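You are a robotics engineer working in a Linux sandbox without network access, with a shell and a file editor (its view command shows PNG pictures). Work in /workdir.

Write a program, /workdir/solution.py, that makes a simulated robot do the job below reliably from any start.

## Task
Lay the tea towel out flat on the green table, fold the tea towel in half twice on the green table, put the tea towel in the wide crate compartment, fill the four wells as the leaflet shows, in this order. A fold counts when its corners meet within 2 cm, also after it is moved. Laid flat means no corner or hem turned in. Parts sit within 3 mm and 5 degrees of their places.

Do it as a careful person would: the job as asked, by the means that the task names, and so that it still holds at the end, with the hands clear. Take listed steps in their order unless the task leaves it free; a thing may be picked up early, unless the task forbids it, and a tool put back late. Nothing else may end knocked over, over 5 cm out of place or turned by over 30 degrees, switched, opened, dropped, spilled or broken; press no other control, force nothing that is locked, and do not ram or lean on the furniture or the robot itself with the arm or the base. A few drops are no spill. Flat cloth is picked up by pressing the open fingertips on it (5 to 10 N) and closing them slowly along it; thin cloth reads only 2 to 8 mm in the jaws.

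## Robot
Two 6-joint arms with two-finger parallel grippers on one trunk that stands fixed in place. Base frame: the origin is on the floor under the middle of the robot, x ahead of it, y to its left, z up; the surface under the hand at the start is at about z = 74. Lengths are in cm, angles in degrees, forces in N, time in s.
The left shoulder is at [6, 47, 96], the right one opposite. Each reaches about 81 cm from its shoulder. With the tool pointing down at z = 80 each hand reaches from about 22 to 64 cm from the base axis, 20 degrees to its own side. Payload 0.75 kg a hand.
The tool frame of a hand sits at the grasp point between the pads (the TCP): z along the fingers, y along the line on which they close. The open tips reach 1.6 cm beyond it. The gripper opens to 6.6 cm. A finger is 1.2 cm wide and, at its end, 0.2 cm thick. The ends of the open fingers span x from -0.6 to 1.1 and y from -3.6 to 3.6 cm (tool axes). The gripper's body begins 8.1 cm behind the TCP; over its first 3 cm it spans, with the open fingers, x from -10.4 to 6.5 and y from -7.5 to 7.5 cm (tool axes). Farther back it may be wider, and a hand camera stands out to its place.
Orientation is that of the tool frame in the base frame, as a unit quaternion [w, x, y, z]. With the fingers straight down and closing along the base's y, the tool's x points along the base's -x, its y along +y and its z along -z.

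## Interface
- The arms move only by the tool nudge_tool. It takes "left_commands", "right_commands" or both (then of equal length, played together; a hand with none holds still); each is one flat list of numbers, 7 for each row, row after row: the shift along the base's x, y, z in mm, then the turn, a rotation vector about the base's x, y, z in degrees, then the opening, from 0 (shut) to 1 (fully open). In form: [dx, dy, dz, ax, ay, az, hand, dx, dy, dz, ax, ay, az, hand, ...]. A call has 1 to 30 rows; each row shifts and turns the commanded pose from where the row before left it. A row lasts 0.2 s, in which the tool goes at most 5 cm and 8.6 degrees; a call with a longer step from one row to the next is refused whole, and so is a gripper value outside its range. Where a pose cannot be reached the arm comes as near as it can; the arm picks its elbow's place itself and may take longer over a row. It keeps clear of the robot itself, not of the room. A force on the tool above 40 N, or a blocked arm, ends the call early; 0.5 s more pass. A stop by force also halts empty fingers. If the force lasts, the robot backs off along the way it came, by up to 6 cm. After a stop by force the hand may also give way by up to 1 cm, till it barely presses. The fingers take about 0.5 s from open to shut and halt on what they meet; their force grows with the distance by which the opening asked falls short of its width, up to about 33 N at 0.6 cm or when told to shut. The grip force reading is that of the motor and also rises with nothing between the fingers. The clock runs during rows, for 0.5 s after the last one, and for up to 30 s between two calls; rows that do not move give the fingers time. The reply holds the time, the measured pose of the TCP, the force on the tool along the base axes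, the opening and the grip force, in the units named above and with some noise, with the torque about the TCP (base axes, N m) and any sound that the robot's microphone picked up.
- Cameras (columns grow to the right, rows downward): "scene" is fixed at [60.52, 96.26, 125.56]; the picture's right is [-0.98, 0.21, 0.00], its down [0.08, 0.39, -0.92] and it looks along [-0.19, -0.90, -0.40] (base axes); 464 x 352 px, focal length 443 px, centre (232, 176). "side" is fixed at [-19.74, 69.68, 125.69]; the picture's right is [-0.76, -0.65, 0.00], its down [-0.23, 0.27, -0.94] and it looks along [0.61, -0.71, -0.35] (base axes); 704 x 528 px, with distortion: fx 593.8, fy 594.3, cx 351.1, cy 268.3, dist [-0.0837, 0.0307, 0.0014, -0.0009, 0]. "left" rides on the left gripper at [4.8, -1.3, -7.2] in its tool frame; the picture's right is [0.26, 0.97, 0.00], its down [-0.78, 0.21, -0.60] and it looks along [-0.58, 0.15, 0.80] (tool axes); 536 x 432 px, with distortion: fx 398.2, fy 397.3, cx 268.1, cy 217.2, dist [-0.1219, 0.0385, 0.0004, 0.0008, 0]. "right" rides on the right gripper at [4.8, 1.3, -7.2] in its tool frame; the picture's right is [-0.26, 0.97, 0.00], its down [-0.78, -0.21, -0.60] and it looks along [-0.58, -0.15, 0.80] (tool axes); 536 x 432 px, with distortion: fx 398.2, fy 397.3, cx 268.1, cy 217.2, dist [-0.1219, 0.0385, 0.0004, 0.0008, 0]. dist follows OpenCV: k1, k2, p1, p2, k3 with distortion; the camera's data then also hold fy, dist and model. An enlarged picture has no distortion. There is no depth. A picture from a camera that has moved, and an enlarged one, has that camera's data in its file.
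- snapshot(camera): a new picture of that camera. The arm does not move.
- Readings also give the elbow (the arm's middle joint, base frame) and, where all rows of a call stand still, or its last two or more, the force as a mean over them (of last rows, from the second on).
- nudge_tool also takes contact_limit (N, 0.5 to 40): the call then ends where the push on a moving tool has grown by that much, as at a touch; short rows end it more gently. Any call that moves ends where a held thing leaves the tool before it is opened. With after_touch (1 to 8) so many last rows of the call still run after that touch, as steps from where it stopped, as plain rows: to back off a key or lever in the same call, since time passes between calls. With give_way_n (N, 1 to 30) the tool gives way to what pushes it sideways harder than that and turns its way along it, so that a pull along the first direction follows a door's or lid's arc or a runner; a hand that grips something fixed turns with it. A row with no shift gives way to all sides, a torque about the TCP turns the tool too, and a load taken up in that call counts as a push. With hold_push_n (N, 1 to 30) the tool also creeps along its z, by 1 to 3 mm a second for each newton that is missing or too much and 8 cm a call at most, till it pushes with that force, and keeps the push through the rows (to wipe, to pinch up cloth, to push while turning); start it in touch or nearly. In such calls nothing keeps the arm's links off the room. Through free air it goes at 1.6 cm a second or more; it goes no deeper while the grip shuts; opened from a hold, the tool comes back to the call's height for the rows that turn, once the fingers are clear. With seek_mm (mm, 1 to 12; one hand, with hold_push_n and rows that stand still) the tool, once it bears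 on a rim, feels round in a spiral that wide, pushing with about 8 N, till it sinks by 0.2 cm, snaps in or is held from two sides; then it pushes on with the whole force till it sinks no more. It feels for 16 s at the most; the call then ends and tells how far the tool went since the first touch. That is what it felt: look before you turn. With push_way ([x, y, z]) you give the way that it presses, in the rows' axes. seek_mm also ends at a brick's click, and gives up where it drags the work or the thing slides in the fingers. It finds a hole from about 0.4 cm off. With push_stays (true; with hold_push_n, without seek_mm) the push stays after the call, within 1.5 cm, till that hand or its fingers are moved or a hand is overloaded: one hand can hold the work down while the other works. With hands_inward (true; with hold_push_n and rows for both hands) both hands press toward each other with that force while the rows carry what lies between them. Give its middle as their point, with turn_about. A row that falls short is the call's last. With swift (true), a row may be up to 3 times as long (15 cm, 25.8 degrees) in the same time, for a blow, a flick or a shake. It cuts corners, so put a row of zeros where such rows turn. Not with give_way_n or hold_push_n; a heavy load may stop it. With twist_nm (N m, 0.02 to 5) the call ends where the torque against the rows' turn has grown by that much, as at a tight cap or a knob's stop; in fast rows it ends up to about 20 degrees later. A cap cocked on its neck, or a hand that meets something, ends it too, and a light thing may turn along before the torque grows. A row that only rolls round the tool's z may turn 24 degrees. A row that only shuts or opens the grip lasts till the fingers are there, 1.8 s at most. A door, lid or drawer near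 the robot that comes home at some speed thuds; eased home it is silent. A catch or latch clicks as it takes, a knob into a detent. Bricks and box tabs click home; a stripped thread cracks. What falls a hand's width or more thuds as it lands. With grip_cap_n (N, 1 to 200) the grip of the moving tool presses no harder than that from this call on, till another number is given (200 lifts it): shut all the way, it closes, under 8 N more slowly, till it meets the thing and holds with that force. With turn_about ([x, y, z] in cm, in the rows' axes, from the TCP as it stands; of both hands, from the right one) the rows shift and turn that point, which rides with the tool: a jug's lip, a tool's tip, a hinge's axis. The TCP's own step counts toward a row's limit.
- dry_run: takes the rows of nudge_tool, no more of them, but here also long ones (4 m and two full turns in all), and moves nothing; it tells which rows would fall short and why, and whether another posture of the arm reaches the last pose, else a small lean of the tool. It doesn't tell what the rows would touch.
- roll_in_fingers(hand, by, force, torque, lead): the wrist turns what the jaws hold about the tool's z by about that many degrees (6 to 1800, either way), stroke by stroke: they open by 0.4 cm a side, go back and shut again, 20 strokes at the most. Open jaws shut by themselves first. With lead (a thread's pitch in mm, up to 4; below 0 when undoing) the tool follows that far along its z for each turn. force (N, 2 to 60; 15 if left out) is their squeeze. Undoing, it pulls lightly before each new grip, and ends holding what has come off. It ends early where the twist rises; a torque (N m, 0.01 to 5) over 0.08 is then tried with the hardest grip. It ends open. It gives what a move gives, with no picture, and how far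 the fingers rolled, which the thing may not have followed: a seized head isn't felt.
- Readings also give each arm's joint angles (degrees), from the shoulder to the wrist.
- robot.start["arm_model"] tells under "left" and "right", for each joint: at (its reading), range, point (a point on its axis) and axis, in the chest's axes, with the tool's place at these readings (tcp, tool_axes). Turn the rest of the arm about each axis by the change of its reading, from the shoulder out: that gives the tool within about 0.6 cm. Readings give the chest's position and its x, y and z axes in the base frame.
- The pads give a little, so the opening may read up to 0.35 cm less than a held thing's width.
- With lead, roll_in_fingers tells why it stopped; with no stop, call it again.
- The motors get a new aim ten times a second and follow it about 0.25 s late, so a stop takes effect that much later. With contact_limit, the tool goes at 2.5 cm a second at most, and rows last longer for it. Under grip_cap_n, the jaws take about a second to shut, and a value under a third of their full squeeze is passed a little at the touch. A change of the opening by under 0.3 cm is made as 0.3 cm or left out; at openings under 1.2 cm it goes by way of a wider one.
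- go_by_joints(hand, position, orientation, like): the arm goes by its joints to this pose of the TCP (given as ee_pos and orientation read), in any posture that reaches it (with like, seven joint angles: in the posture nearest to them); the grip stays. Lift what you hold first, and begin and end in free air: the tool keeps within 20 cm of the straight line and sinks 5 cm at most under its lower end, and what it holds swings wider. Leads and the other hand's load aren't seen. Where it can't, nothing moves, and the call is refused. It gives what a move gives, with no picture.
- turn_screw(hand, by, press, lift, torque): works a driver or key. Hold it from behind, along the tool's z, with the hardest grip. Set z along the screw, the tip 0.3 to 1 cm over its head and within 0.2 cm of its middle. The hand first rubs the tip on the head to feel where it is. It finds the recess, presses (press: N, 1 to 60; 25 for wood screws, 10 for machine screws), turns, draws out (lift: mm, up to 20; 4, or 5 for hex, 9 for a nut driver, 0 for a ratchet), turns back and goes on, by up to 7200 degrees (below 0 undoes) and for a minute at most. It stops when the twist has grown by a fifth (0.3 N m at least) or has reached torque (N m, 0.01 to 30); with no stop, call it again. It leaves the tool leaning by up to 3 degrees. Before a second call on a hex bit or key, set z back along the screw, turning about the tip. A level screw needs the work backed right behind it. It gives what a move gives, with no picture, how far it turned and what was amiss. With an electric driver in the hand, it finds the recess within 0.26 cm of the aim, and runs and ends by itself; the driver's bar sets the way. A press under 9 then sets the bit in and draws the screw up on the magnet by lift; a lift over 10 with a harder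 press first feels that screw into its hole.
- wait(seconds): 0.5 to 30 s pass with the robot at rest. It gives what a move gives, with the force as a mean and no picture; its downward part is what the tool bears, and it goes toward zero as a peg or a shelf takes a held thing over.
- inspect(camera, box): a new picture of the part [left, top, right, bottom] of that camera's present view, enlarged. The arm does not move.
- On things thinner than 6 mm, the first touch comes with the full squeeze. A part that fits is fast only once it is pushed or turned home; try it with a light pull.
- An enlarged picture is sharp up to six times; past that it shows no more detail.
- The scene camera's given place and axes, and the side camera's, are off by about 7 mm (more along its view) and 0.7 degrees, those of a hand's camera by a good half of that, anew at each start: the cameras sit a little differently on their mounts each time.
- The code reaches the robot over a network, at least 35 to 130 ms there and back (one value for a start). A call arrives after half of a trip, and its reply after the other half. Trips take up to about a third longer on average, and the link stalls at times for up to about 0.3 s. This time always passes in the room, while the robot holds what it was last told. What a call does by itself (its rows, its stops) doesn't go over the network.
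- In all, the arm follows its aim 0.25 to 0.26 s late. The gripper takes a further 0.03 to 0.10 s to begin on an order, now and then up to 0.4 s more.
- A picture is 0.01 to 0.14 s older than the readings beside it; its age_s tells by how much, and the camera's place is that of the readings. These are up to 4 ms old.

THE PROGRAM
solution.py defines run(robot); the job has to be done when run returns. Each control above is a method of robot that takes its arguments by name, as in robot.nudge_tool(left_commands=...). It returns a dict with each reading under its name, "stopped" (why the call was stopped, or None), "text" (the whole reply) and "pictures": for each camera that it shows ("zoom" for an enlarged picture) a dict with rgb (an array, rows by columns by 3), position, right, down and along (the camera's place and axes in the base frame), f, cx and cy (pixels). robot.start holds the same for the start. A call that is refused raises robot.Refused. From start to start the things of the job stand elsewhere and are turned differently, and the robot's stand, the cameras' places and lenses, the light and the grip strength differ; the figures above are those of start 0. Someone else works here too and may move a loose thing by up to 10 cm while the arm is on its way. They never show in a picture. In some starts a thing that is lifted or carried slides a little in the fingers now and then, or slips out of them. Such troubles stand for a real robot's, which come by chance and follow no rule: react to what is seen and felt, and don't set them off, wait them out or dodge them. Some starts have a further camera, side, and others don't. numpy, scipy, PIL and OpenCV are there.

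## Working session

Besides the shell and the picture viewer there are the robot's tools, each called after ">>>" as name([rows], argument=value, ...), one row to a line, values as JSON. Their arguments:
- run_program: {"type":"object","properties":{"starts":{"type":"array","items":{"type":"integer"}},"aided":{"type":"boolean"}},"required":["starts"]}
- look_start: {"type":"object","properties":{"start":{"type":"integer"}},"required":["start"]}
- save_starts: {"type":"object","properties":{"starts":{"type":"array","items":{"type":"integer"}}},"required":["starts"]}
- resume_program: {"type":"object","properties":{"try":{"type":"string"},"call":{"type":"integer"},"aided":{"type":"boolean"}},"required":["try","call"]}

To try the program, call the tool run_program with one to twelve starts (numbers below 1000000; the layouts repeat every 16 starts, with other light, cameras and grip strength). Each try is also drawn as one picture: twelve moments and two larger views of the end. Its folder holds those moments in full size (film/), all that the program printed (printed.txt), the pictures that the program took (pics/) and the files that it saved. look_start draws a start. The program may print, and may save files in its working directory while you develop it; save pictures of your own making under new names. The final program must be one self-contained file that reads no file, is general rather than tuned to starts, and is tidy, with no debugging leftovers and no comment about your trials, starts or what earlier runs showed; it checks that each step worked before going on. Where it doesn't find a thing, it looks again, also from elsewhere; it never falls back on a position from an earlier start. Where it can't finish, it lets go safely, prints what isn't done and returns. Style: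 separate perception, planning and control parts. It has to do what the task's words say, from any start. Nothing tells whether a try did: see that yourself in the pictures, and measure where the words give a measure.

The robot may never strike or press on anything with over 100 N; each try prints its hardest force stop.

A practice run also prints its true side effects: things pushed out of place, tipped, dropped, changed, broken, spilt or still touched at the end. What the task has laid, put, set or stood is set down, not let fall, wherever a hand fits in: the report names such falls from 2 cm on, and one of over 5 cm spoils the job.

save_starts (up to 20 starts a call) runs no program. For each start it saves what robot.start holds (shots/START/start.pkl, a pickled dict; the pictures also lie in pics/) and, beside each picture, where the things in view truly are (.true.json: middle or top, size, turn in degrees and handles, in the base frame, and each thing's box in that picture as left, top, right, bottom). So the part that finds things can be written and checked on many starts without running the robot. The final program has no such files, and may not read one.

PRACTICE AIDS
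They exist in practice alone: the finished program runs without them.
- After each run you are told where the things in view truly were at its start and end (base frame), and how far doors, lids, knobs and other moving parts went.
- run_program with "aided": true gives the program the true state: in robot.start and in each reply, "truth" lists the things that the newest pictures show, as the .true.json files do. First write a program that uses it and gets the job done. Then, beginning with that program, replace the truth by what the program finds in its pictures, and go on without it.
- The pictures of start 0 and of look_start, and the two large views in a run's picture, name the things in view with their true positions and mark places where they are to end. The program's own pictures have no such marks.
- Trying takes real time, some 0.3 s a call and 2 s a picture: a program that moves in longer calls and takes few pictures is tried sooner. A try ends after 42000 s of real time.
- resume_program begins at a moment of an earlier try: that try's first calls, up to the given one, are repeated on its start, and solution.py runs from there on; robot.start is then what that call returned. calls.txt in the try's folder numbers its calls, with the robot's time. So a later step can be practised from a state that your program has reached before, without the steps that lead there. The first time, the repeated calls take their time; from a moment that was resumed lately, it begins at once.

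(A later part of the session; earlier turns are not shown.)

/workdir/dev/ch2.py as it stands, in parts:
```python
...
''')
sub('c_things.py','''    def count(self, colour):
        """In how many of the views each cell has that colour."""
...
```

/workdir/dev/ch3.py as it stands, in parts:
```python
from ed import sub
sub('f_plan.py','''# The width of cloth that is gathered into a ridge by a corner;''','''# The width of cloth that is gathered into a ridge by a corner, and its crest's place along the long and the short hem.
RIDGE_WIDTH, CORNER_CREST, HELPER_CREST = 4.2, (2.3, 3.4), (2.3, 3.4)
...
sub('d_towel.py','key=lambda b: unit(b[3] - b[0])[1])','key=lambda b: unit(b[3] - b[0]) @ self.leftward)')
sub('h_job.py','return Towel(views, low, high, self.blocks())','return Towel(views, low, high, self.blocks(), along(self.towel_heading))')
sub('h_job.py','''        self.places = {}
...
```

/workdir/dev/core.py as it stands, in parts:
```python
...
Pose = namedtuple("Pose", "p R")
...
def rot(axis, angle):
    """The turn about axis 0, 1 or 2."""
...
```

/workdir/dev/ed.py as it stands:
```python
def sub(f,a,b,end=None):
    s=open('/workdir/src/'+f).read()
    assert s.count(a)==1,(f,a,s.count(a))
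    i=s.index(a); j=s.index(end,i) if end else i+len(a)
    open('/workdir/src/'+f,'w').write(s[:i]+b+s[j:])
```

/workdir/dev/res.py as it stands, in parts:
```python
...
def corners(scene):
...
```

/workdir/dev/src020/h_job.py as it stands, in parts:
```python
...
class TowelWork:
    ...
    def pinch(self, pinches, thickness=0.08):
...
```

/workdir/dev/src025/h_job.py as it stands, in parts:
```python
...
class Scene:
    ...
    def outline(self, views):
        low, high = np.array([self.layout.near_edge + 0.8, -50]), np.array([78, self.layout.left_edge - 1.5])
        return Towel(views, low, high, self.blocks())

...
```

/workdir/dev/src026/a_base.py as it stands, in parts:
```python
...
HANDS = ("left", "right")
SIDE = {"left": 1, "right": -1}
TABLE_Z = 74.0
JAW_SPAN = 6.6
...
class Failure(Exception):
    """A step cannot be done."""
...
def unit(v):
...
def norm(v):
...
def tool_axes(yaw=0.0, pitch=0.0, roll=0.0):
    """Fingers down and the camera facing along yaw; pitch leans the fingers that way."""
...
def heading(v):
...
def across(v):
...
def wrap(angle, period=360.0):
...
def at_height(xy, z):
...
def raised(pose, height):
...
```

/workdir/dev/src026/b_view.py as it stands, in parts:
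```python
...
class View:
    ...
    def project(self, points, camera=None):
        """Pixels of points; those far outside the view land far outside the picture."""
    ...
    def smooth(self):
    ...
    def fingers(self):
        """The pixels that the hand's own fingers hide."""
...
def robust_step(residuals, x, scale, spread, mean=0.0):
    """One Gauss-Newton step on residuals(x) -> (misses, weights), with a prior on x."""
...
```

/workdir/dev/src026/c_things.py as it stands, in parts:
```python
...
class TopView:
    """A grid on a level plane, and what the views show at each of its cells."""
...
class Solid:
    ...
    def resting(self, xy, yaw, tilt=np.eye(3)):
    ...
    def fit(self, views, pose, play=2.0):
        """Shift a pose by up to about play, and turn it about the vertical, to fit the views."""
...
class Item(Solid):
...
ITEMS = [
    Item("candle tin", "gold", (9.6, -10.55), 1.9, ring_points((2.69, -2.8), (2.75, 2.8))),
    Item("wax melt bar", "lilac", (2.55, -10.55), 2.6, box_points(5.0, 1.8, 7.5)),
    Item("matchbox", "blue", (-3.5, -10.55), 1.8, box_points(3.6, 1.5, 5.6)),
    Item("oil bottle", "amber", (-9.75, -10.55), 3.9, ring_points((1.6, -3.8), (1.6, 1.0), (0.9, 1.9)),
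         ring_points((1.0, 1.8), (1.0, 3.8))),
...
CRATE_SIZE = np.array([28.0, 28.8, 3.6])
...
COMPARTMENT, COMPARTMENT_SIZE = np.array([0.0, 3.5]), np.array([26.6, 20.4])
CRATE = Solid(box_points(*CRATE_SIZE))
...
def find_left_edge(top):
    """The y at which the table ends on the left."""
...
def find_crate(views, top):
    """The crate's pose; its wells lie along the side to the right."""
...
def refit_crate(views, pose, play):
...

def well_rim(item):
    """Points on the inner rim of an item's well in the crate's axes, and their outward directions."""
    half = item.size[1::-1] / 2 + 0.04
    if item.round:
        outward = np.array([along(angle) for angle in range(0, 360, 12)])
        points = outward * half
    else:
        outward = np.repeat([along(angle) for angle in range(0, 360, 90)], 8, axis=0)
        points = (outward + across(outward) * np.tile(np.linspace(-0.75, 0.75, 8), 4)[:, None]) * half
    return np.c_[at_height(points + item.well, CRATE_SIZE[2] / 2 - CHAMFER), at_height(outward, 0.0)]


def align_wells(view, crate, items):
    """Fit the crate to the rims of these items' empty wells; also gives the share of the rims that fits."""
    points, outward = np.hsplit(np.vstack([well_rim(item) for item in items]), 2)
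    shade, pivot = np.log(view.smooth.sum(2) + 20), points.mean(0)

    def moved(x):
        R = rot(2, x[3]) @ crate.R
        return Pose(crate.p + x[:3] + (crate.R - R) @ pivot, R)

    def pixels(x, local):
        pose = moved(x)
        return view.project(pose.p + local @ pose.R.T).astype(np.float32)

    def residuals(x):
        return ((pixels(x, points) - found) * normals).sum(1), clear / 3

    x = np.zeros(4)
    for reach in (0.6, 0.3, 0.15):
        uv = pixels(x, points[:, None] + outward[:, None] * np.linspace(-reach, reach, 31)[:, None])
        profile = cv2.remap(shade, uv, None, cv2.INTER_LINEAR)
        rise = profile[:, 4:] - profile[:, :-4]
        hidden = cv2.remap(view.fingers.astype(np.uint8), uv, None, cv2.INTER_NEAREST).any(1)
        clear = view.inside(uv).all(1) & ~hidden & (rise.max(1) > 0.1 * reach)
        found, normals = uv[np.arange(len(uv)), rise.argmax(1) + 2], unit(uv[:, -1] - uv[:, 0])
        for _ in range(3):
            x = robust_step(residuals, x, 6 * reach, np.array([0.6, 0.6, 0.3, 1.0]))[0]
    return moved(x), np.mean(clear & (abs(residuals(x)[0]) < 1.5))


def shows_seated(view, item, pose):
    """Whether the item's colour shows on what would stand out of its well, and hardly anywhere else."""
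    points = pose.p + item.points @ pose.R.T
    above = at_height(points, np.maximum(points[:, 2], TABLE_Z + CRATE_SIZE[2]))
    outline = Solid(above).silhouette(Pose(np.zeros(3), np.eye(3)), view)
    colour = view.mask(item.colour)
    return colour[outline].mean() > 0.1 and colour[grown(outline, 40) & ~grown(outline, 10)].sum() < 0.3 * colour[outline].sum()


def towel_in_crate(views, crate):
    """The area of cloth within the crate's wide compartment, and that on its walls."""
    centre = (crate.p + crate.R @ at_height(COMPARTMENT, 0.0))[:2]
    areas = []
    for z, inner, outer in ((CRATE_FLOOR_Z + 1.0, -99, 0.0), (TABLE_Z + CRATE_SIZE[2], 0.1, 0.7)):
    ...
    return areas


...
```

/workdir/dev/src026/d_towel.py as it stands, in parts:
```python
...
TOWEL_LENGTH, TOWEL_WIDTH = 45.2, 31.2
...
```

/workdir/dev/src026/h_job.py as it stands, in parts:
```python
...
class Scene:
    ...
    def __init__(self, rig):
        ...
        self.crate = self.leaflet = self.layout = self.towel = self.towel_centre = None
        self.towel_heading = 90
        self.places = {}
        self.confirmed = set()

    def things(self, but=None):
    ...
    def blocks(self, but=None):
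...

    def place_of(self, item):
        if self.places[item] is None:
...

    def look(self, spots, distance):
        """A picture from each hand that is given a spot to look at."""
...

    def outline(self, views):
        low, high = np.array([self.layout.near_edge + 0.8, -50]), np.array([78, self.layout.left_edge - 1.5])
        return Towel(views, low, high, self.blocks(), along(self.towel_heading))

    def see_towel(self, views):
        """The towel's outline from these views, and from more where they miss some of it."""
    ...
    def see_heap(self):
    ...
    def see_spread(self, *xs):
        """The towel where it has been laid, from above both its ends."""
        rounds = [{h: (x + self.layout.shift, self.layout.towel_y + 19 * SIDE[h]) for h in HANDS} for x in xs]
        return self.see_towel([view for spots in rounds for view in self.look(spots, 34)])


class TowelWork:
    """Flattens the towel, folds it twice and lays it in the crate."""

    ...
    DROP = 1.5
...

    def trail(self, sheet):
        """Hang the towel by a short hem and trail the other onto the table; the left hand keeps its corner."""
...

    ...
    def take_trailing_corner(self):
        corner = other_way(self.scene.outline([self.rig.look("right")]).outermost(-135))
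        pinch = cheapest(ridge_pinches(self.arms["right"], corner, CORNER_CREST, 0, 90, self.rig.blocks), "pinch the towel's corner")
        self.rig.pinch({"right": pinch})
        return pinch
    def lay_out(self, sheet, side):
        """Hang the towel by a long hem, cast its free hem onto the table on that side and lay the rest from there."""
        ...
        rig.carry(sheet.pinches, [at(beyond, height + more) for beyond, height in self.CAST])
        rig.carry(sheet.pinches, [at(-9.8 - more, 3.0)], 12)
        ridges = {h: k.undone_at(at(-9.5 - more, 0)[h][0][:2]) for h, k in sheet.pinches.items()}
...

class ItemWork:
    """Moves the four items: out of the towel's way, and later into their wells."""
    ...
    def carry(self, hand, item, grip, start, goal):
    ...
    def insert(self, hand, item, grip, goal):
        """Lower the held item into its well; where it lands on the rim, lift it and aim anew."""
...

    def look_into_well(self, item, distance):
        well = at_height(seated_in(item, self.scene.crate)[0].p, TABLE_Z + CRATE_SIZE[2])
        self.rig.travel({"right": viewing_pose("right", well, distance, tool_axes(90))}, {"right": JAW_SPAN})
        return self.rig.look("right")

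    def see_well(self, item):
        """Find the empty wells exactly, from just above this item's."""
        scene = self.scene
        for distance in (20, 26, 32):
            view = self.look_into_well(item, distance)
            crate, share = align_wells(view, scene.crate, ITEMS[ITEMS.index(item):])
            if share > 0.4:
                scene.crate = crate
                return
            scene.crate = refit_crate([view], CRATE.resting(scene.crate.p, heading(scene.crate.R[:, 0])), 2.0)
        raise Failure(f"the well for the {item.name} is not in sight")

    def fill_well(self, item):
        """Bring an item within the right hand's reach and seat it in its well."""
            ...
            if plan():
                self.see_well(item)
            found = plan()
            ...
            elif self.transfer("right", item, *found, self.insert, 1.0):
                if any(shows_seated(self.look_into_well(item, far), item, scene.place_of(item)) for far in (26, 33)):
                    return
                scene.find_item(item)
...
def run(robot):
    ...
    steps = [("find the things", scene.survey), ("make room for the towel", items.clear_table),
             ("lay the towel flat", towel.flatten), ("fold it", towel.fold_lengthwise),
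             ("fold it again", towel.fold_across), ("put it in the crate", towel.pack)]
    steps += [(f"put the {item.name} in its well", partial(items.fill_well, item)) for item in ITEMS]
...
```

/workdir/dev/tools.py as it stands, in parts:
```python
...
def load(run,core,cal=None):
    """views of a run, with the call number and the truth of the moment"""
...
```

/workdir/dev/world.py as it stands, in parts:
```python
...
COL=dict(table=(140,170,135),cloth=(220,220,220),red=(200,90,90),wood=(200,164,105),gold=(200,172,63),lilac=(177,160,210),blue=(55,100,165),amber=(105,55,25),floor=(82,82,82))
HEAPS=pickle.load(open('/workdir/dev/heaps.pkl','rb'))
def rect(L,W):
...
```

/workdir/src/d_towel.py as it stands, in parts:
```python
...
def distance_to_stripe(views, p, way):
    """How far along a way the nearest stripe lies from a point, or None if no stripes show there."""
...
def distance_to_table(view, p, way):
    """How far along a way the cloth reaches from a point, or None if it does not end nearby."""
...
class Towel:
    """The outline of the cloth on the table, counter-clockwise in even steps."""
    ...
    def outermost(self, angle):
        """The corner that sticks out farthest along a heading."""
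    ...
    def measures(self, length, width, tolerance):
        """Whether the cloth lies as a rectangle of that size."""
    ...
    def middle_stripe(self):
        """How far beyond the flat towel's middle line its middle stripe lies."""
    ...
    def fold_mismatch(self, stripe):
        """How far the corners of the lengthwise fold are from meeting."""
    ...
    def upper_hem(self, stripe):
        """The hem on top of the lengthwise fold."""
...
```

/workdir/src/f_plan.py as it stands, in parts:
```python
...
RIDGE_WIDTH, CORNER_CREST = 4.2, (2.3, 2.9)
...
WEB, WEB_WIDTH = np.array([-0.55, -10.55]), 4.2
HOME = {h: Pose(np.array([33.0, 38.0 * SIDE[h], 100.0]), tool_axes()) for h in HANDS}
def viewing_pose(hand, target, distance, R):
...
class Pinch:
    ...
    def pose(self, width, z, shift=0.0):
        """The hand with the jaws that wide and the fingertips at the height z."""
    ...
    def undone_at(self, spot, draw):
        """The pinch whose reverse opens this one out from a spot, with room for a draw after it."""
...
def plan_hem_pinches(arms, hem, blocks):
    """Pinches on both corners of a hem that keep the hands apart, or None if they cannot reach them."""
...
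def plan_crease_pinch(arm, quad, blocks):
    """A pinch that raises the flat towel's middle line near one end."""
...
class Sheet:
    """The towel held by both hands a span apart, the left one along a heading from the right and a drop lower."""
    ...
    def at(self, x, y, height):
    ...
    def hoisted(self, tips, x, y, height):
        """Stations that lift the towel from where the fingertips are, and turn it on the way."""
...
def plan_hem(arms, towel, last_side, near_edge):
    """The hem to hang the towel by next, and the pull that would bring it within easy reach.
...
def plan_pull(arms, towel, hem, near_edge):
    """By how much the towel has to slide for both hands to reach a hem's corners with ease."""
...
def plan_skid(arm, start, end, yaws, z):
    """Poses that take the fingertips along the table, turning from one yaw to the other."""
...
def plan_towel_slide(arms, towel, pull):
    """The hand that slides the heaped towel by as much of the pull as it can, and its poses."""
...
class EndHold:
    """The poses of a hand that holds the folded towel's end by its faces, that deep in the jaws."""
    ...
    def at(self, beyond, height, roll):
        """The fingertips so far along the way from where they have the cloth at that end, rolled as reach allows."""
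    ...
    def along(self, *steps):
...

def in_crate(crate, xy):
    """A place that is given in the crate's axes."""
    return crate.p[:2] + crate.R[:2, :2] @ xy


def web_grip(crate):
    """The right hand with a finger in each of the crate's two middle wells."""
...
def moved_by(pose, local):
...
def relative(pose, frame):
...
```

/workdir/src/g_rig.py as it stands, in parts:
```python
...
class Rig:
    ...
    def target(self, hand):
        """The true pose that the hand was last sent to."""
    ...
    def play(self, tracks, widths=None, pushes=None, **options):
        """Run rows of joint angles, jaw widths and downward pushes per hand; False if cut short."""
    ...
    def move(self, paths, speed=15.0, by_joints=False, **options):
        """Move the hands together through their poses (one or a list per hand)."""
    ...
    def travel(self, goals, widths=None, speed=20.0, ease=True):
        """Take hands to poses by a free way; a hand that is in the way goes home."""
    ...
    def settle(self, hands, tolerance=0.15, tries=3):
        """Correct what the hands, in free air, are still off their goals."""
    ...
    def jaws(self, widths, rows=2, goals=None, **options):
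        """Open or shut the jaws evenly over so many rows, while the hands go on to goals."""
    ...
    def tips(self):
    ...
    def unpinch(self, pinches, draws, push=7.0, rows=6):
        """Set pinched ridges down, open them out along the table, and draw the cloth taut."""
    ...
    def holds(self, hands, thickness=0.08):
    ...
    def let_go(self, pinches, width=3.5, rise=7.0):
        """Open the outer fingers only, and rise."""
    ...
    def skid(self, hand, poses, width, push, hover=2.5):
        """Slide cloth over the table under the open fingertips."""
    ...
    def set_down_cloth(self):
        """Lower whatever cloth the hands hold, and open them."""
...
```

```bash
cd /workdir/dev; cat > /tmp/e2.py <<'EOF'
import sys; sys.path.insert(0,'/workdir/dev')
from ed import sub
f='h_job.py'
sub(f,'''        self.towel_heading = 90
        self.places = {}
        self.confirmed = set()
''','''        self.places, self.confirmed, self.empty_wells = {}, set(), list(ITEMS)
''')
sub(f,'''    def place_of(self, item):''','''    def note_crate(self, pose):
        self.crate = pose
        self.rig.blocks = self.blocks()

    def place_of(self, item):''')
sub(f,"return Towel(views, low, high, self.blocks(), along(self.towel_heading))","return Towel(views, low, high, self.blocks())")
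sub(f,'''    def outline(self, views):''','''    def look_into_well(self, item, distance):
        well = at_height(in_crate(self.crate, item.well), TABLE_Z + CRATE_SIZE[2])
        self.rig.travel({"right": viewing_pose("right", well, distance, tool_axes(90))}, {"right": JAW_SPAN})
        return self.rig.look("right")

    def see_well(self, item):
        """Find the empty wells exactly, from just above this item's; failing that, look for the crate first."""
        for distance in (20, 26, 23):
            crate, share = align_wells(self.look_into_well(item, distance), self.crate, self.empty_wells)
            if share > 0.4:
                self.note_crate(crate)
                return
            views = [view for shift in ((0, 0), (-4, -8), (4, 8)) for view in self.look({"right": self.crate.p[:2] + shift}, 44)]
            self.note_crate(find_crate(views, TopView(views, self.crate.p[:2] - 28, self.crate.p[:2] + 28, 0.3)))
        raise Failure(f"the well for the {item.name} is not in sight")

    def outline(self, views):''')
sub(f,'class TowelWork:','''    def see_packet(self, spot):
        """The length of the twice folded towel, which lies near a spot."""
        packet = self.see_towel(self.look({"left": spot}, 36))
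        if not packet.measures(TOWEL_LENGTH / 2, TOWEL_WIDTH / 2, 3.0):
            raise Failure("the towel does not lie evenly folded")
        return float(np.clip(packet.quad.lengths.mean(), 22.2, 23.6))

    def see_overhang(self, length):
        """The table's left edge and the folded towel of that length, where it has been slid there."""
        x, edge = self.layout.lane_x, self.layout.left_edge
        spots = {"left": (x, edge - 3), "right": (x, edge - 37)} if length > TOWEL_WIDTH else {"left": (x, edge - 8)}
        views = self.look(spots, 32)
        self.layout.left_edge = find_left_edge(TopView(views[:1], (x - 16, edge - 6), (x + 16, edge + 6), 0.1))
        self.see_towel(views)

    def see_packed(self):
        """Whether the towel lies folded within the walls of the crate's wide compartment."""
        views = [view for x in (-4, 5) for view in self.look({"left": in_crate(self.crate, COMPARTMENT + [x, 0])}, 36)]
        inside, on_walls = towel_in_crate(views, refit_crate(views, self.crate, 1.0))
        return 250 < inside < 440 and on_walls < 4


class TowelWork:
    """Flattens the towel, folds it twice and lays it in the crate."""

    # How far beyond the laid towel's middle and how high the hands are, row by row, while they cast it flat.
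    CAST = [(16.6, 27.5), (12.2, 25.5), (8.6, 22.3), (5.6, 18.6), (2.6, 14.9), (-0.4, 12.2)]
    # How far ahead and how high they are while they brush its hanging halves onto the table.
    BRUSH = [(0, 15.4), (3, 14.3), (10, 12.8), (15, 10), (22.5, 2.8), (24, 1.2)]
    # How true the outline and the first fold have to be, try by try.
    FLAT_TOLERANCES = [0.85] * 6 + [1.1] * 3 + [1.4] * 3
    FOLD_TOLERANCES = [1.4, 1.5, 1.7, 2.0]
    OVERHANG = 3.3
    # How far inside the lower end, along the strip and across it, the upper end is laid; and its gap to the crate's near wall.
    LANDING = 0.7, 0.6
    WALL_GAP = 3.0

    def __init__(self, rig, scene):
        self.rig, self.scene, self.arms = rig, scene, rig.arms
        self.stripe = None

    # ---- laying it flat

    def flatten(self):
        """Hang the towel by a hem and lay it out, till it is seen to lie flat."""
        towel, last_side = self.scene.see_heap(), None
        for tolerance in self.FLAT_TOLERANCES:
            if towel.measures(TOWEL_LENGTH, TOWEL_WIDTH, tolerance):
                return
            try:
                hem, pull = self.choose_hem(towel, last_side)
                pinches = plan_hem_pinches(self.arms, hem, self.rig.blocks)
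                if pinches is None:
                    self.pull_nearer(towel, pull)
                    towel = self.scene.see_heap()
                else:
                    last_side = hem.side
                    self.lay_out(self.take_long_hem(hem, pinches), hem.side)
                    towel = self.scene.see_spread(56, 33)
            except Failure:
                self.rig.set_down_cloth()
                towel = self.scene.see_heap()
        raise Failure("the towel does not lie flat")

    def choose_hem(self, towel, last_side):
        """The hem to hang the towel by, and the pull that would bring it within easy reach."""
        near_edge = self.scene.layout.near_edge
        if self.stripe and towel.measures(TOWEL_LENGTH, TOWEL_WIDTH / 2, 2.6):
            hem = towel.upper_hem(self.stripe)
            return hem, plan_pull(self.arms, towel, hem, near_edge)
        return plan_hem(self.arms, towel, last_side, near_edge)

    def pull_nearer(self, towel, pull):
        hand, poses = plan_towel_slide(self.arms, towel, pull)
        self.rig.skid(hand, poses, 4.5, 4, 7)
        self.scene.towel_centre = towel.centre + (poses[-1].p - poses[0].p)[:2]

    @staticmethod
    def aim_by_hem(view, pinch):
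        """How far out a pinch has to shift to have its margin of cloth."""
        margin = distance_to_table(view, pinch.crest, pinch.out)
        if margin == 0:
            raise Failure("the towel is not where it was")
        return 0.0 if margin is None else np.clip(margin - pinch.margin, -1.5, 1.5)

    def take_long_hem(self, hem, pinches):
        """Get both hands onto the corners of a long hem, starting from this hem."""
        self.rig.pinch(pinches, self.aim_by_hem)
        if not hem.long:
            left, right = (pinches[h].insets for h in HANDS)
            self.trail(Sheet(pinches, min(hem.length + 1, TOWEL_WIDTH) - 0.5 - left[1] - right[1], 180, left[0] - right[0]))
            pinches["right"] = self.take_trailing_corner()
        length = min(hem.length + 1, TOWEL_LENGTH + 0.3) if hem.long else TOWEL_LENGTH
        return Sheet(pinches, length - sum(k.insets[0] for k in pinches.values()), 90)

''',end='    def trail(self')
sub(f,'''for view in self.look(spots, 34)])


    def see_packet''','''for view in self.look(spots, 34)])

    def see_packet''')
sub(f,'''corner, CORNER_CREST, 0, 90, self.rig.blocks), "pinch the towel's corner")
        self.rig.pinch({"right": pinch})''','''corner, 0.0, 0, 90, self.rig.blocks), "pinch the towel's corner")
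        self.rig.pinch({"right": pinch}, self.aim_by_hem)''')
sub(f,'        rig.carry(sheet.pinches, [at(-9.8 - more, 3.0)], 12)','''        rig.carry(sheet.pinches, [at(-9.8 - more, 4.0)], 12)
        draws = {h: np.array([-1.9 * side, 0.5 * SIDE[h]]) for h in HANDS}
        rig.unpinch({h: k.undone_at(at(-9.5 - more, 0)[h][0][:2], draws[h]) for h, k in sheet.pinches.items()}, draws)

    # ---- folding

    def fold(self):
        """Fold the flat towel twice; where a fold turns out uneven, lay it flat and begin anew."""
        for tries, tolerance in enumerate(self.FOLD_TOLERANCES):
            if tries:
                self.flatten()
            try:
                self.fold_lengthwise(tolerance)
                self.fold_across()
                return
            except Failure:
                self.rig.set_down_cloth()
        raise Failure("the towel's folds are not even")

    def aim_by_stripe(self, view, pinch):
        """How far out a pinch has to shift to have its crest on the towel's middle line."""
        distance = distance_to_stripe([view], pinch.crest, pinch.out)
        if distance is None:
            raise Failure("the towel is not where it was")
        return wrap(distance - self.stripe - 0.1, STRIPE_PITCH)

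    def fold_lengthwise(self, tolerance):
        """Lift the towel by its middle line, so that its halves hang together, and lay it down."""
        rig, flat, x, y = self.rig, self.scene.towel.quad, 26 + self.scene.layout.shift, self.scene.layout.towel_y
        self.stripe = self.scene.towel.middle_stripe()
        pinches = {h: plan_crease_pinch(self.arms[h], flat, rig.blocks) for h in HANDS}
        rig.pinch(pinches, self.aim_by_stripe)
        sheet = Sheet(pinches, norm(pinches["left"].spot - pinches["right"].spot), 90)
        rig.carry(pinches, sheet.hoisted(rig.tips(), *flat.centre, 17.5) + [sheet.at(x, y, 17.5)], 12, calm=True)
        rig.carry(pinches, [sheet.at(x + ahead, y, height) for ahead, height in self.BRUSH], 13)
        rig.let_go(pinches)
        strip = self.scene.see_spread(42)
        if not strip.measures(TOWEL_LENGTH, TOWEL_WIDTH / 2, 2.6) or strip.fold_mismatch(self.stripe) > tolerance:
            raise Failure("the first fold is not even")

    def slide_over_edge(self, length):
        """Slide the folded towel of that length till its left end overhangs the table; returns its corners."""
        layout = self.scene.layout
        for _ in range(5):
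            quad = self.scene.towel.quad
            if abs((quad.ends["right"] + quad.leftward * length)[1] - layout.left_edge - self.OVERHANG) < 1.0:
                return quad
            start, goal = quad.ends["right"] + quad.leftward * (length - 6), np.array([layout.lane_x, layout.left_edge + self.OVERHANG - 6])
            self.rig.skid("left", plan_skid(self.arms["left"], start, goal, (heading(quad.leftward) - 180, -90), TABLE_Z + 0.4), 5, 6)
            self.scene.see_overhang(length)
        raise Failure("the towel cannot be slid over the table's edge")

    def take_overhang(self, length):
        """Take all layers of the overhanging end by their faces; returns the hold."""
        rig = self.rig
        for _ in range(3):
            quad = self.slide_over_edge(length)
            reach = (self.scene.layout.left_edge + 0.5 - quad.ends["right"][1]) / quad.leftward[1]
            hold = EndHold(self.arms["left"], quad.ends["right"], quad.leftward, reach)
            rig.travel({"left": hold.at(7, 13, -78)}, {"left": 6.2}, ease=False)
            rig.move({"left": hold.along((7, -0.3, -78), (1, -0.3, -78))}, 12)
            rig.settle(["left"], 0.2, 2)
            rig.move({"left": hold.at(0, -0.3, -78)}, 6)
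            rig.jaws({"left": 0.0}, 6, {"left": hold.at(0, 0.3, -78)}, grip_cap_n=200)
            rig.play({"left": [rig.goal["left"]] * 2})
            if rig.holds(["left"]):
                return hold
            rig.jaws({"left": 6.2})
            rig.move({"left": hold.along((7, 0, -78), (7, 13, -78))}, 12, ease=False)
            self.scene.see_overhang(length)
        raise Failure("the jaws missed the towel's end")

    def bring_end(self, poses, speed, **options):
        if not (self.rig.move({"left": poses}, speed, by_joints=True, **options) and self.rig.holds(["left"])):
            raise Failure("the towel was lost or caught on its way")

    def fold_across(self):
        """Lay the strip's left end onto its right end."""
        rig, scene = self.rig, self.scene
        length = float(np.clip(scene.towel.quad.lengths.mean(), 44.8, 46.0))
        taken = self.take_overhang(length)
        depth, draw = length - taken.depth, np.clip(8 - taken.end[1], 0, 15)
        self.bring_end(taken.along((draw * 0.3, 4, -70), (draw, 12, -55)), 10)
        lying = scene.outline(scene.look({"right": (scene.layout.lane_x, max(10, scene.layout.left_edge - 37))}, 32))
        corner = lying.outermost(-135).p
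        way = unit(rig.tips()["left"][:2] - (corner + lying.outermost(-45).p) / 2)
        end = corner - across(way) * (scene.towel.quad.widths[1] / 2 - self.LANDING[1])
        rig.travel({"right": HOME["right"]}, ease=False)
        hold = EndHold(self.arms["left"], end, way, depth + self.LANDING[0])
        self.bring_end(hold.along((28, 13.5, -25), (20, 16, -5), (11, 12.8, 15), (4, 7.5, 27)), 11)
        self.bring_end(hold.along((0.3, 3.5, 35), (-0.2, 1.0, 35)), 7)
        rig.jaws({"left": 1.6}, 3, {"left": hold.at(0.2, 1.4, 35)})
        rig.move({"left": hold.along((-depth - 1, 1.6, 25), (-depth - 3, 6, 10))}, 7, ease=False)
        scene.see_packet(end + way * TOWEL_LENGTH / 4)

    # ---- into the crate

    def turn_round(self):
        """Turn the folded towel on the table till its open end is on the left; returns its length."""
        packet, spot = self.scene.towel.quad, self.scene.layout.turntable
        turn = 270 - heading(packet.leftward)
        yaws = heading(spot - self.arms["left"].shoulder[:2]) + np.array([-turn, turn]) / 2
        self.rig.skid("left", plan_skid(self.arms["left"], packet.centre, spot, yaws, TABLE_Z + 0.6), 6, 5)
        return self.scene.see_packet(spot)

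    def move_crate(self, xy):
        """Slide the crate to a place, holding it by the web between its two middle wells."""
        rig, scene = self.rig, self.scene
        for _ in range(4):
            scene.see_well(ITEMS[1])
            if norm(scene.crate.p[:2] - xy) < 1.5 and abs(heading(scene.crate.R[:, 0])) < 5:
                return
            grip, goal = web_grip(scene.crate), CRATE.resting(xy, 0)
            rig.travel(dict(HOME, right=raised(grip, 4)), {"right": WEB_WIDTH + 1.1}, ease=False)
            rig.move({"right": raised(grip, 2)}, 8)
            rig.settle(["right"], 0.1, 3)
            if rig.move({"right": grip}, 4) and rig.grip("right", WEB_WIDTH):
                rig.move({"right": web_grip(goal)}, 8, calm=True)
                scene.note_crate(moved_by(rig.pose("right"), relative(scene.crate, grip)))
                scene.note_crate(CRATE.resting(scene.crate.p, heading(scene.crate.R[:, 0])))
            rig.jaws({"right": WEB_WIDTH + 1.0}, 3)
            rig.move({"right": raised(rig.target("right"), 5)}, 6, ease=False)
        raise Failure("the crate cannot be moved")

    def lay_in_crate(self, length):
        """Hang the folded towel by its open end, lower its closed end to the crate's far wall and lay it from there."""
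        rig, crate = self.rig, self.scene.crate
        rig.travel({"right": HOME["right"]}, ease=False)
        taken = self.take_overhang(length)
        hang, depth = taken.depth, length - taken.depth
        near_end = in_crate(crate, COMPARTMENT - [COMPARTMENT_SIZE[0] / 2 - self.WALL_GAP, 0])
        hold = EndHold(self.arms["left"], near_end, crate.R[:2, 0], depth)
        self.bring_end(taken.along((-1, 5, -65), (-6, 13, -40), (-13, hang - 0.3, -15), (-16, hang + 6, 0)), 10)
        self.bring_end(hold.along((hang - 4.5, hang + 6.5, 45), (hang - 4.5, hang + 1.9, 45)), 10, calm=True)
        self.bring_end(hold.along((hang - 0.7, hang + 1.6, 45)), 4, calm=True)
        self.bring_end(hold.along((11, 13.5, 40), (4, 7.5, 33), (0.3, 3.5, 30), (-0.2, 1.3, 30)), 7)
        rig.jaws({"left": 2.0}, 3, {"left": hold.at(0.2, 1.7, 30)})
        rig.move({"left": hold.along((0.2 - depth, 1.8, 20), (-0.6 - depth, 5, 8), (-0.6 - depth, 11, 5))}, 6, ease=False)

    def pack(self):
        """Bring the folded towel and the crate to the left hand, lay the one in the other, and put the crate back."""
        place = self.scene.crate.p[:2] - [0.5, 0]
        length = self.turn_round()
        self.slide_over_edge(length)
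        try:
            self.move_crate(self.scene.layout.dock)
            self.lay_in_crate(length)
            packed = self.scene.see_packed()
        finally:
            self.rig.set_down_cloth()
            self.move_crate(place)
        if not packed:
            raise Failure("the towel does not lie folded inside the compartment")


''',end='class ItemWork:')
sub(f,'''    def look_into_well(self, item, distance):
        well = at_height(seated_in''','',end='    def fill_well(')
sub(f,"                self.see_well(item)","                scene.see_well(item)")
sub(f,'''                if any(shows_seated(self.look_into_well(item, far), item, scene.place_of(item)) for far in (26, 33)):
''','''                if any(shows_seated(scene.look_into_well(item, far), item, scene.place_of(item)) for far in (26, 33)):
                    scene.empty_wells.remove(item)
''')
sub(f,'''towel.flatten), ("fold it", towel.fold_lengthwise),
             ("fold it again", towel.fold_across), ("put it''','''towel.flatten), ("fold it twice", towel.fold), ("put it''')
# in_crate belongs to perception
sub('f_plan.py','''def in_crate(crate, xy):
    """A place that is given in the crate's axes."""
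    return crate.p[:2] + crate.R[:2, :2] @ xy


''','')
f='c_things.py'
sub(f,'def well_rim(item):','''def in_crate(crate, xy):
    """A place that is given in the crate's axes."""
    return crate.p[:2] + crate.R[:2, :2] @ xy


def well_rim(item):''')
sub(f,"centre = (crate.p + crate.R @ at_height(COMPARTMENT, 0.0))[:2]","centre = in_crate(crate, COMPARTMENT)")
sub(f,'''    x = np.zeros(4)
    for reach in (0.6, 0.3, 0.15):''','''    def contrast(x):
        inner, outer = cv2.remap(shade, pixels(x, points + np.multiply.outer([-0.2, 0.2], outward)), None, cv2.INTER_LINEAR,
                                 borderMode=cv2.BORDER_REPLICATE)
        return np.clip(outer - inner, -0.1, 0.1).mean() - 0.0004 * norm(x[:2]) ** 2 - 0.0001 * x[3] ** 2

    shifts = np.arange(-2, 2.1, 0.2)
    x = max(map(np.array, itertools.product(shifts, shifts, [0.0], np.arange(-6, 7, 2.0))), key=contrast)
    for reach in (0.4, 0.25, 0.15):''')
sub(f,"x = robust_step(residuals, x, 6 * reach, np.array([0.6, 0.6, 0.3, 1.0]))[0]","x = robust_step(residuals, x, 6 * reach, np.array([1.5, 1.5, 0.3, 2.0]))[0]")
EOF
python3 /tmp/e2.py; ./build.sh; cat tools.py | head -60; grep -l "seated?" ../runs/02*/dev.txt | wc -l
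```

```text
import pickle,json,glob,numpy as np,cv2
from PIL import Image
from scipy.spatial.transform import Rotation as Rot
def truth(s):
    seen={}
    for f in sorted(glob.glob(f'/workdir/shots/{s%16}/pics/*.true.json')):
        for t in json.load(open(f))['things']: seen[t['name']]=t
    return seen
def start(s): return pickle.load(open(f'/workdir/shots/{s}/start.pkl','rb'))
def camR(p): return np.array([p['right'],p['down'],p['along']]).T
def proj(p,X,R=None,c=None):
    R=camR(p) if R is None else R; c=p['position'] if c is None else c
    Y=(np.asarray(X,float)-c)@R; x=Y[...,0]/Y[...,2]; y=Y[...,1]/Y[...,2]
    k1,k2,p1,p2,k3=p.get('dist',[0]*5); r2=x*x+y*y; k=1+k1*r2+k2*r2*r2
    return np.stack([p['f']*(x*k+2*p1*x*y+p2*(r2+2*x*x))+p['cx'],p.get('fy',p['f'])*(y*k+p1*(r2+2*y*y)+2*p2*x*y)+p['cy']],-1)
def shape(t):
    a,b,h=np.array(t['size'])/2; n=t['name']
    th=np.linspace(0,2*np.pi,48)
    if n=='candle tin': P=[(a*np.cos(u),a*np.sin(u),z) for u in th for z in(-h,h)]
    elif 'bottle' in n: P=[(r*np.cos(u),r*np.sin(u),z) for u in th for r,z in((a,-h),(a,1.0),(1.0,h))]
    else: P=[(x,y,z) for x in(-a,a) for y in(-b,b) for z in(-h,h)]
    return Rot.from_euler('z',t['yaw'],degrees=True).apply(P)+t['centre']
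def sheet(ims,cols,out,scale=1):
    ims=[np.asarray(Image.open(i).convert('RGB')) if isinstance(i,str) else i for i in ims]
    ims=[np.dstack([i]*3) if i.ndim==2 else i for i in ims]
    if scale!=1: ims=[cv2.resize(i,None,fx=scale,fy=scale,interpolation=cv2.INTER_AREA if scale<1 else cv2.INTER_CUBIC) for i in ims]
    h=max(i.shape[0] for i in ims); w=max(i.shape[1] for i in ims)
    W=np.zeros((h*((len(ims)+cols-1)//cols),w*cols,3),np.uint8)
    for k,i in enumerate(ims): W[(k//cols)*h:(k//cols)*h+i.shape[0],(k%cols)*w:(k%cols)*w+i.shape[1]]=i
    Image.fromarray(W).save('/workdir/view/'+out)
np.set_printoptions(precision=2,suppress=True,linewidth=220)
def load(run,core,cal=None):
    """views of a run, with the call number and the truth of the moment"""
    import os
    L=pickle.load(open(f'/workdir/runs/{run}/log.pkl','rb')); st=L[0][2]
    s=int(run.split('start')[1].split('_')[0])
    if 'arm_model' not in st: st=start(s%16)
    arms={h:core.Arm(h,st) for h in core.HANDS}
    f=f'/workdir/runs/{run}/cal.pkl'
    if not os.path.exists(f): f=f'/workdir/runs/005_start{s}/cal.pkl'
    for h,e in (cal or pickle.load(open(f,'rb'))).items(): arms[h].errors=e
    out=[]; last=L[0][2]; T={}
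    for i,(n,kw,r) in enumerate(L):
        if 'left_ee_pos' in r: last=r
        T=dict(T,**{t['name']:t for t in r.get('truth',[])})
        if n=='snapshot' and kw['camera'] in core.HANDS:
            h=kw['camera']; v=core.View(r['pictures'][h],arms[h],np.array(last[h+'_joint angles'])[core.Arm.JOINTS],last[h+'_opening']); v.n=i; v.truth=T; out.append(v)
    return arms,out
def rect(v,z,x0,x1,y0,y1,res=.2):
    X,Y=np.meshgrid(np.arange(x1,x0,-res),np.arange(y1,y0,-res),indexing='ij')
    u=v.project(np.dstack([X,Y,np.full_like(X,z)])).astype(np.float32)
    return cv2.remap(v.rgb,u[...,0],u[...,1],cv2.INTER_LINEAR)
10
```

```bash
cd /workdir/dev; cat > w1.py <<'EOF'
"""cache of the well views"""
import re,sys,os,core; from tools import *
S=core; out=[]
for f in sorted(glob.glob('/workdir/runs/0[2-9]*/dev.txt')):
    run=f.split('/')[-2]; L=open(f).read().splitlines()
    if not any('seated?' in l for l in L) or not os.path.exists(f.replace('dev.txt','log.pkl')) or len(sys.argv)>1 and run[:3] not in sys.argv: continue
    arms,V=load(run,core); crate=None; k=0
    for i,l in enumerate(L):
        n=int(re.match(r'\[(\d+)',l).group(1)) if re.match(r'\[(\d+)',l) else 0
        m=re.search(r'STAGE fill_well (.*)',l)
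        if m: k=[it.name for it in S.ITEMS].index(m.group(1))
        m=re.search(r'wells \[(.*?)\] (\S+) share (\S+)',l)
        if m:
            crate=S.Pose(np.array(m.group(1).split(),float),S.rot(2,float(m.group(2)))); v=[v for v in V if v.n<=n][-1]
            out.append(dict(kind='wells',run=run,n=n,view=v,crate=crate,k=k,share=float(m.group(3))))
        if 'seated?' in l:
            v=[v for v in V if v.n<=n][-1]; out.append(dict(kind='seated',run=run,n=n,view=v,crate=crate,k=k,said='True' in l,truth=L[i+1].split('] ',1)[1]))
for o in out: o['view'].truth=None
pickle.dump(out,open('/tmp/wells.pkl','wb')); print(len(out))
EOF
python3 w1.py; cat > w2.py <<'EOF'
import core,time; from tools import *; S=core
rng=np.random.default_rng(0); t=time.time(); E=[]
for o in pickle.load(open('/tmp/wells.pkl','rb')):
    if o['kind']!='wells': continue
    it=S.ITEMS[o['k']]; row=[]
    for j in range(2):
        c=o['crate']; R=S.rot(2,rng.uniform(-4,4))@c.R; w=S.at_height(it.well,0.)
        p=c.p+(c.R-R)@w+S.at_height(rng.uniform(-1.5,1.5,2),0.); p[2]=75.8
        r,s=S.align_wells(o['view'],S.Pose(p,R),S.ITEMS[o['k']:]); row.append((S.norm(S.in_crate(r,it.well)-S.in_crate(c,it.well)),S.heading(r.R[:,0])-S.heading(c.R[:,0]),s))
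    E.append(row)
    if max(r[0] for r in row)>.12 or min(r[2] for r in row)<.5: print(o['run'],o['n'],o['k'],o['share'],np.round(row,2).tolist())
print(len(E),np.median(np.abs(E),axis=(0,1)),time.time()-t)
EOF
python3 w2.py
```

```text
89
020_start100 268 0 0.33 [[0.04, 0.31, 0.42], [0.02, -3.42, 0.35]]
020_start100 270 0 0.45 [[0.12, 0.52, 0.57], [0.12, 3.99, 0.36]]
020_start100 311 1 0.69 [[0.11, 0.41, 0.79], [0.13, 0.16, 0.78]]
020_start100 343 1 0.7 [[0.21, 0.1, 0.7], [0.22, -0.47, 0.66]]
020_start100 385 2 0.69 [[0.19, 0.21, 0.73], [0.19, 3.21, 0.48]]
020_start100 414 2 0.24 [[1.35, 1.22, 0.47], [1.34, 1.43, 0.42]]
020_start101 260 0 0.38 [[0.04, 0.12, 0.44], [0.05, 0.07, 0.46]]
020_start101 303 1 0.52 [[0.03, -2.78, 0.34], [0.14, 0.19, 0.59]]
020_start101 381 3 1.0 [[0.17, -0.8, 1.0], [0.15, 0.62, 0.97]]
020_start109 333 0 0.42 [[0.15, -0.41, 0.46], [0.29, -1.7, 0.3]]
020_start109 374 1 0.66 [[0.14, -0.01, 0.81], [0.14, -0.01, 0.81]]
020_start109 416 2 0.53 [[0.13, 2.97, 0.52], [0.18, 0.27, 0.63]]
020_start109 444 2 0.58 [[0.3, -0.02, 0.56], [0.31, 2.55, 0.47]]
020_start109 497 3 1.0 [[0.35, 3.42, 1.0], [0.32, 2.92, 1.0]]
020_start96 257 0 0.33 [[0.05, -1.06, 0.36], [0.05, 2.07, 0.35]]
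020_start96 259 0 0.35 [[0.12, 0.77, 0.5], [0.09, 0.18, 0.5]]
020_start96 261 0 0.45 [[0.06, -1.76, 0.39], [0.24, -1.96, 0.42]]
020_start96 284 0 0.24 [[0.05, 0.8, 0.33], [0.03, -2.71, 0.28]]
020_start96 286 0 0.3 [[0.16, -0.26, 0.5], [0.16, 0.24, 0.5]]
020_start96 288 0 0.48 [[0.05, 1.89, 0.36], [0.04, -0.16, 0.52]]
020_start96 370 2 0.58 [[0.07, 3.04, 0.45], [0.12, 0.44, 0.61]]
020_start96 411 3 1.0 [[0.18, -0.73, 0.97], [0.19, 2.59, 1.0]]
020_start97 261 0 0.38 [[0.44, -2.79, 0.25], [0.04, -0.04, 0.45]]
020_start97 263 0 0.4 [[0.08, 0.59, 0.6], [0.15, -0.84, 0.52]]
020_start97 346 2 0.48 [[0.2, 1.86, 0.6], [0.23, 3.53, 0.47]]
020_start97 389 3 0.8 [[0.17, 3.03, 1.0], [0.16, 3.66, 1.0]]
020_start98 284 0 0.24 [[0.07, 3.36, 0.29], [0.05, 0.33, 0.38]]
020_start98 286 0 0.26 [[0.14, 0.04, 0.48], [0.2, 0.28, 0.52]]
025_start128 291 0 0.29 [[0.01, 4.04, 0.25], [0.05, -1.9, 0.26]]
025_start128 293 0 0.48 [[0.04, 0.03, 0.46], [0.05, -2.69, 0.39]]
025_start128 413 2 0.56 [[0.14, 2.23, 0.42], [0.09, 1.72, 0.47]]
025_start130 287 0 0.4 [[0.07, 0.31, 0.38], [0.03, 0.08, 0.39]]
025_start130 337 1 0.74 [[0.14, -1.23, 0.54], [0.01, 0.15, 0.76]]
025_start137 309 0 0.35 [[0.04, 4.28, 0.3], [0.04, -0.0, 0.35]]
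025_start137 311 0 0.5 [[0.06, 0.23, 0.5], [0.02, -0.44, 0.48]]
025_start139 353 0 0.32 [[0.02, 2.82, 0.27], [0.02, 0.26, 0.32]]
025_start139 355 0 0.53 [[0.03, 0.05, 0.53], [0.02, -1.05, 0.45]]
025_start139 436 2 0.65 [[0.08, 2.69, 0.47], [0.08, 0.31, 0.66]]
025_start139 479 3 0.3 [[1.04, 0.26, 1.0], [1.01, -1.15, 1.0]]
53 [0.08 0.6  0.53] 44.006953954696655
```

```bash
cd /workdir/dev; cat > w3.py <<'EOF'
import core; from tools import *; S=core
O=pickle.load(open('/tmp/wells.pkl','rb'))
for o in O:
    if o['kind']=='seated' and (not o['said'] or 'tilt 0' not in o['truth']): print(o['run'],o['n'],o['said'],o['truth'][:110])
pick=[('025_start128',291),('025_start130',337),('025_start128',413)]
ims=[o['view'].rgb for o in O if (o['run'],o['n']) in pick and o['kind']=='wells']
ims+=[o['view'].rgb for o in O if o['kind']=='seated' and o['run']=='025_start139'][:4]
ims+=[o['view'].rgb for o in O if o['kind']=='seated' and not o['said']][:1]
sheet(ims,4,'a.png',.7)
EOF
python3 w3.py
```

```text
020_start98 315 False final candle tin [50.9, -44.7, 79.4] yaw 44.0 tilt 47 
025_start130 441 False final oil bottle [32.4, -44.7, 79.2] yaw 102.0 tilt 0 
025_start130 444 False final oil bottle [32.4, -44.7, 79.2] yaw 102.0 tilt 0 
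025_start139 463 True final matchbox [38.7, -54.3, 78.8] yaw -91.0 tilt 45 
```

View /workdir/view/a.png

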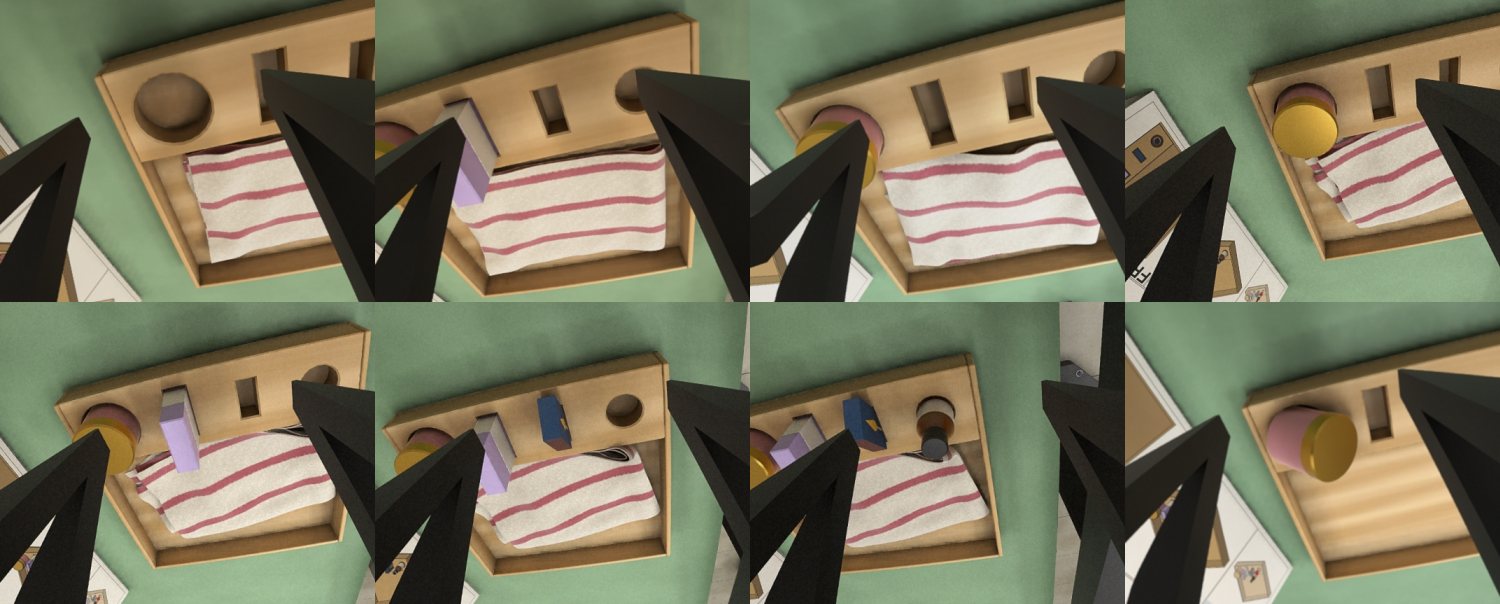

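```bash
cd /workdir/dev; cat > /tmp/e3.py <<'EOF'
import sys; sys.path.insert(0,'/workdir/dev')
from ed import sub
f='c_things.py'
sub(f,'def align_wells(','''def align_wells(view, crate, items):
    """Fit the crate to its outline, then to the rims of these items' empty wells; also gives the share of the rims that fits."""
    crate = CRATE.fit([view], CRATE.resting(crate.p, heading(crate.R[:, 0])), 2.0)
    points, outward = np.hsplit(np.vstack([well_rim(item) for item in items]), 2)
    shade = np.log(view.smooth.sum(2) + 20)

    def pixels(shift, ways):
        local = points[:, None] + outward[:, None] * np.reshape(ways, (-1, 1))
        return view.project(crate.p + shift + local @ crate.R.T).astype(np.float32)

    def in_sight(uv):
        return view.inside(uv).all(1) & ~cv2.remap(view.fingers.astype(np.uint8), uv, None, cv2.INTER_NEAREST).any(1)

    def contrast(shift):
        uv = pixels(shift, [-0.2, 0.2])
        return np.clip(np.diff(cv2.remap(shade, uv, None, cv2.INTER_LINEAR))[in_sight(uv)], -0.1, 0.1).sum()

    def residuals(shift):
        return ((pixels(shift, 0)[:, 0] - found) * normals).sum(1), clear / 3

    shift = max(at_height(list(itertools.product(np.arange(-1.4, 1.5, 0.2), repeat=2)), 0.0), key=contrast)
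    for reach in (0.45, 0.3, 0.15):
        uv = pixels(shift, np.linspace(-reach, reach, 31))
        profile = cv2.remap(shade, uv, None, cv2.INTER_LINEAR)
        rise = profile[:, 4:] - profile[:, :-4]
        clear = in_sight(uv) & (rise.max(1) > 0.1 * reach)
        found, normals = uv[np.arange(len(uv)), rise.argmax(1) + 2], unit(uv[:, -1] - uv[:, 0])
        for _ in range(3):
            shift = robust_step(residuals, shift, 6 * reach, np.array([1.0, 1.0, 0.3]))[0]
    return Pose(crate.p + shift, crate.R), np.sum(clear & (abs(residuals(shift)[0]) < 1.5)) / max(25, in_sight(uv).sum())


''',end='def shows_seated(')
EOF
python3 /tmp/e3.py; ./build.sh; sed -i 's/>.12 or min(r\[2\] for r in row)<.5/>.25 or min(r[2] for r in row)<.65 or abs(S.heading(r.R[:,0]))>1.2/; s/S.heading(r.R\[:,0\])-S.heading(c.R\[:,0\])/S.heading(r.R[:,0])/' w2.py; python3 w2.py
```

```text
020_start100 268 0 0.33 [[0.12, 0.33, 0.87], [0.03, -4.61, 0.64]]
020_start100 414 2 0.24 [[1.34, -1.4, 0.93], [1.34, -1.37, 0.93]]
020_start101 303 1 0.52 [[0.1, -0.92, 0.64], [0.13, -0.12, 0.97]]
020_start101 344 2 0.61 [[0.08, 0.53, 0.89], [0.02, 1.49, 0.66]]
020_start109 444 2 0.58 [[0.33, 0.12, 0.95], [0.34, 1.15, 0.77]]
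020_start109 497 3 1.0 [[0.34, 0.29, 1.0], [0.34, -0.13, 1.0]]
025_start130 374 2 0.65 [[1.3, 1.12, 0.22], [0.04, 0.89, 0.88]]
025_start139 479 3 0.3 [[1.02, -1.84, 1.0], [1.02, -1.84, 1.0]]
025_start139 481 3 1.0 [[0.0, -1.8, 1.0], [0.0, -1.8, 1.0]]
53 [0.08 0.37 0.96] 7.07989239692688
```

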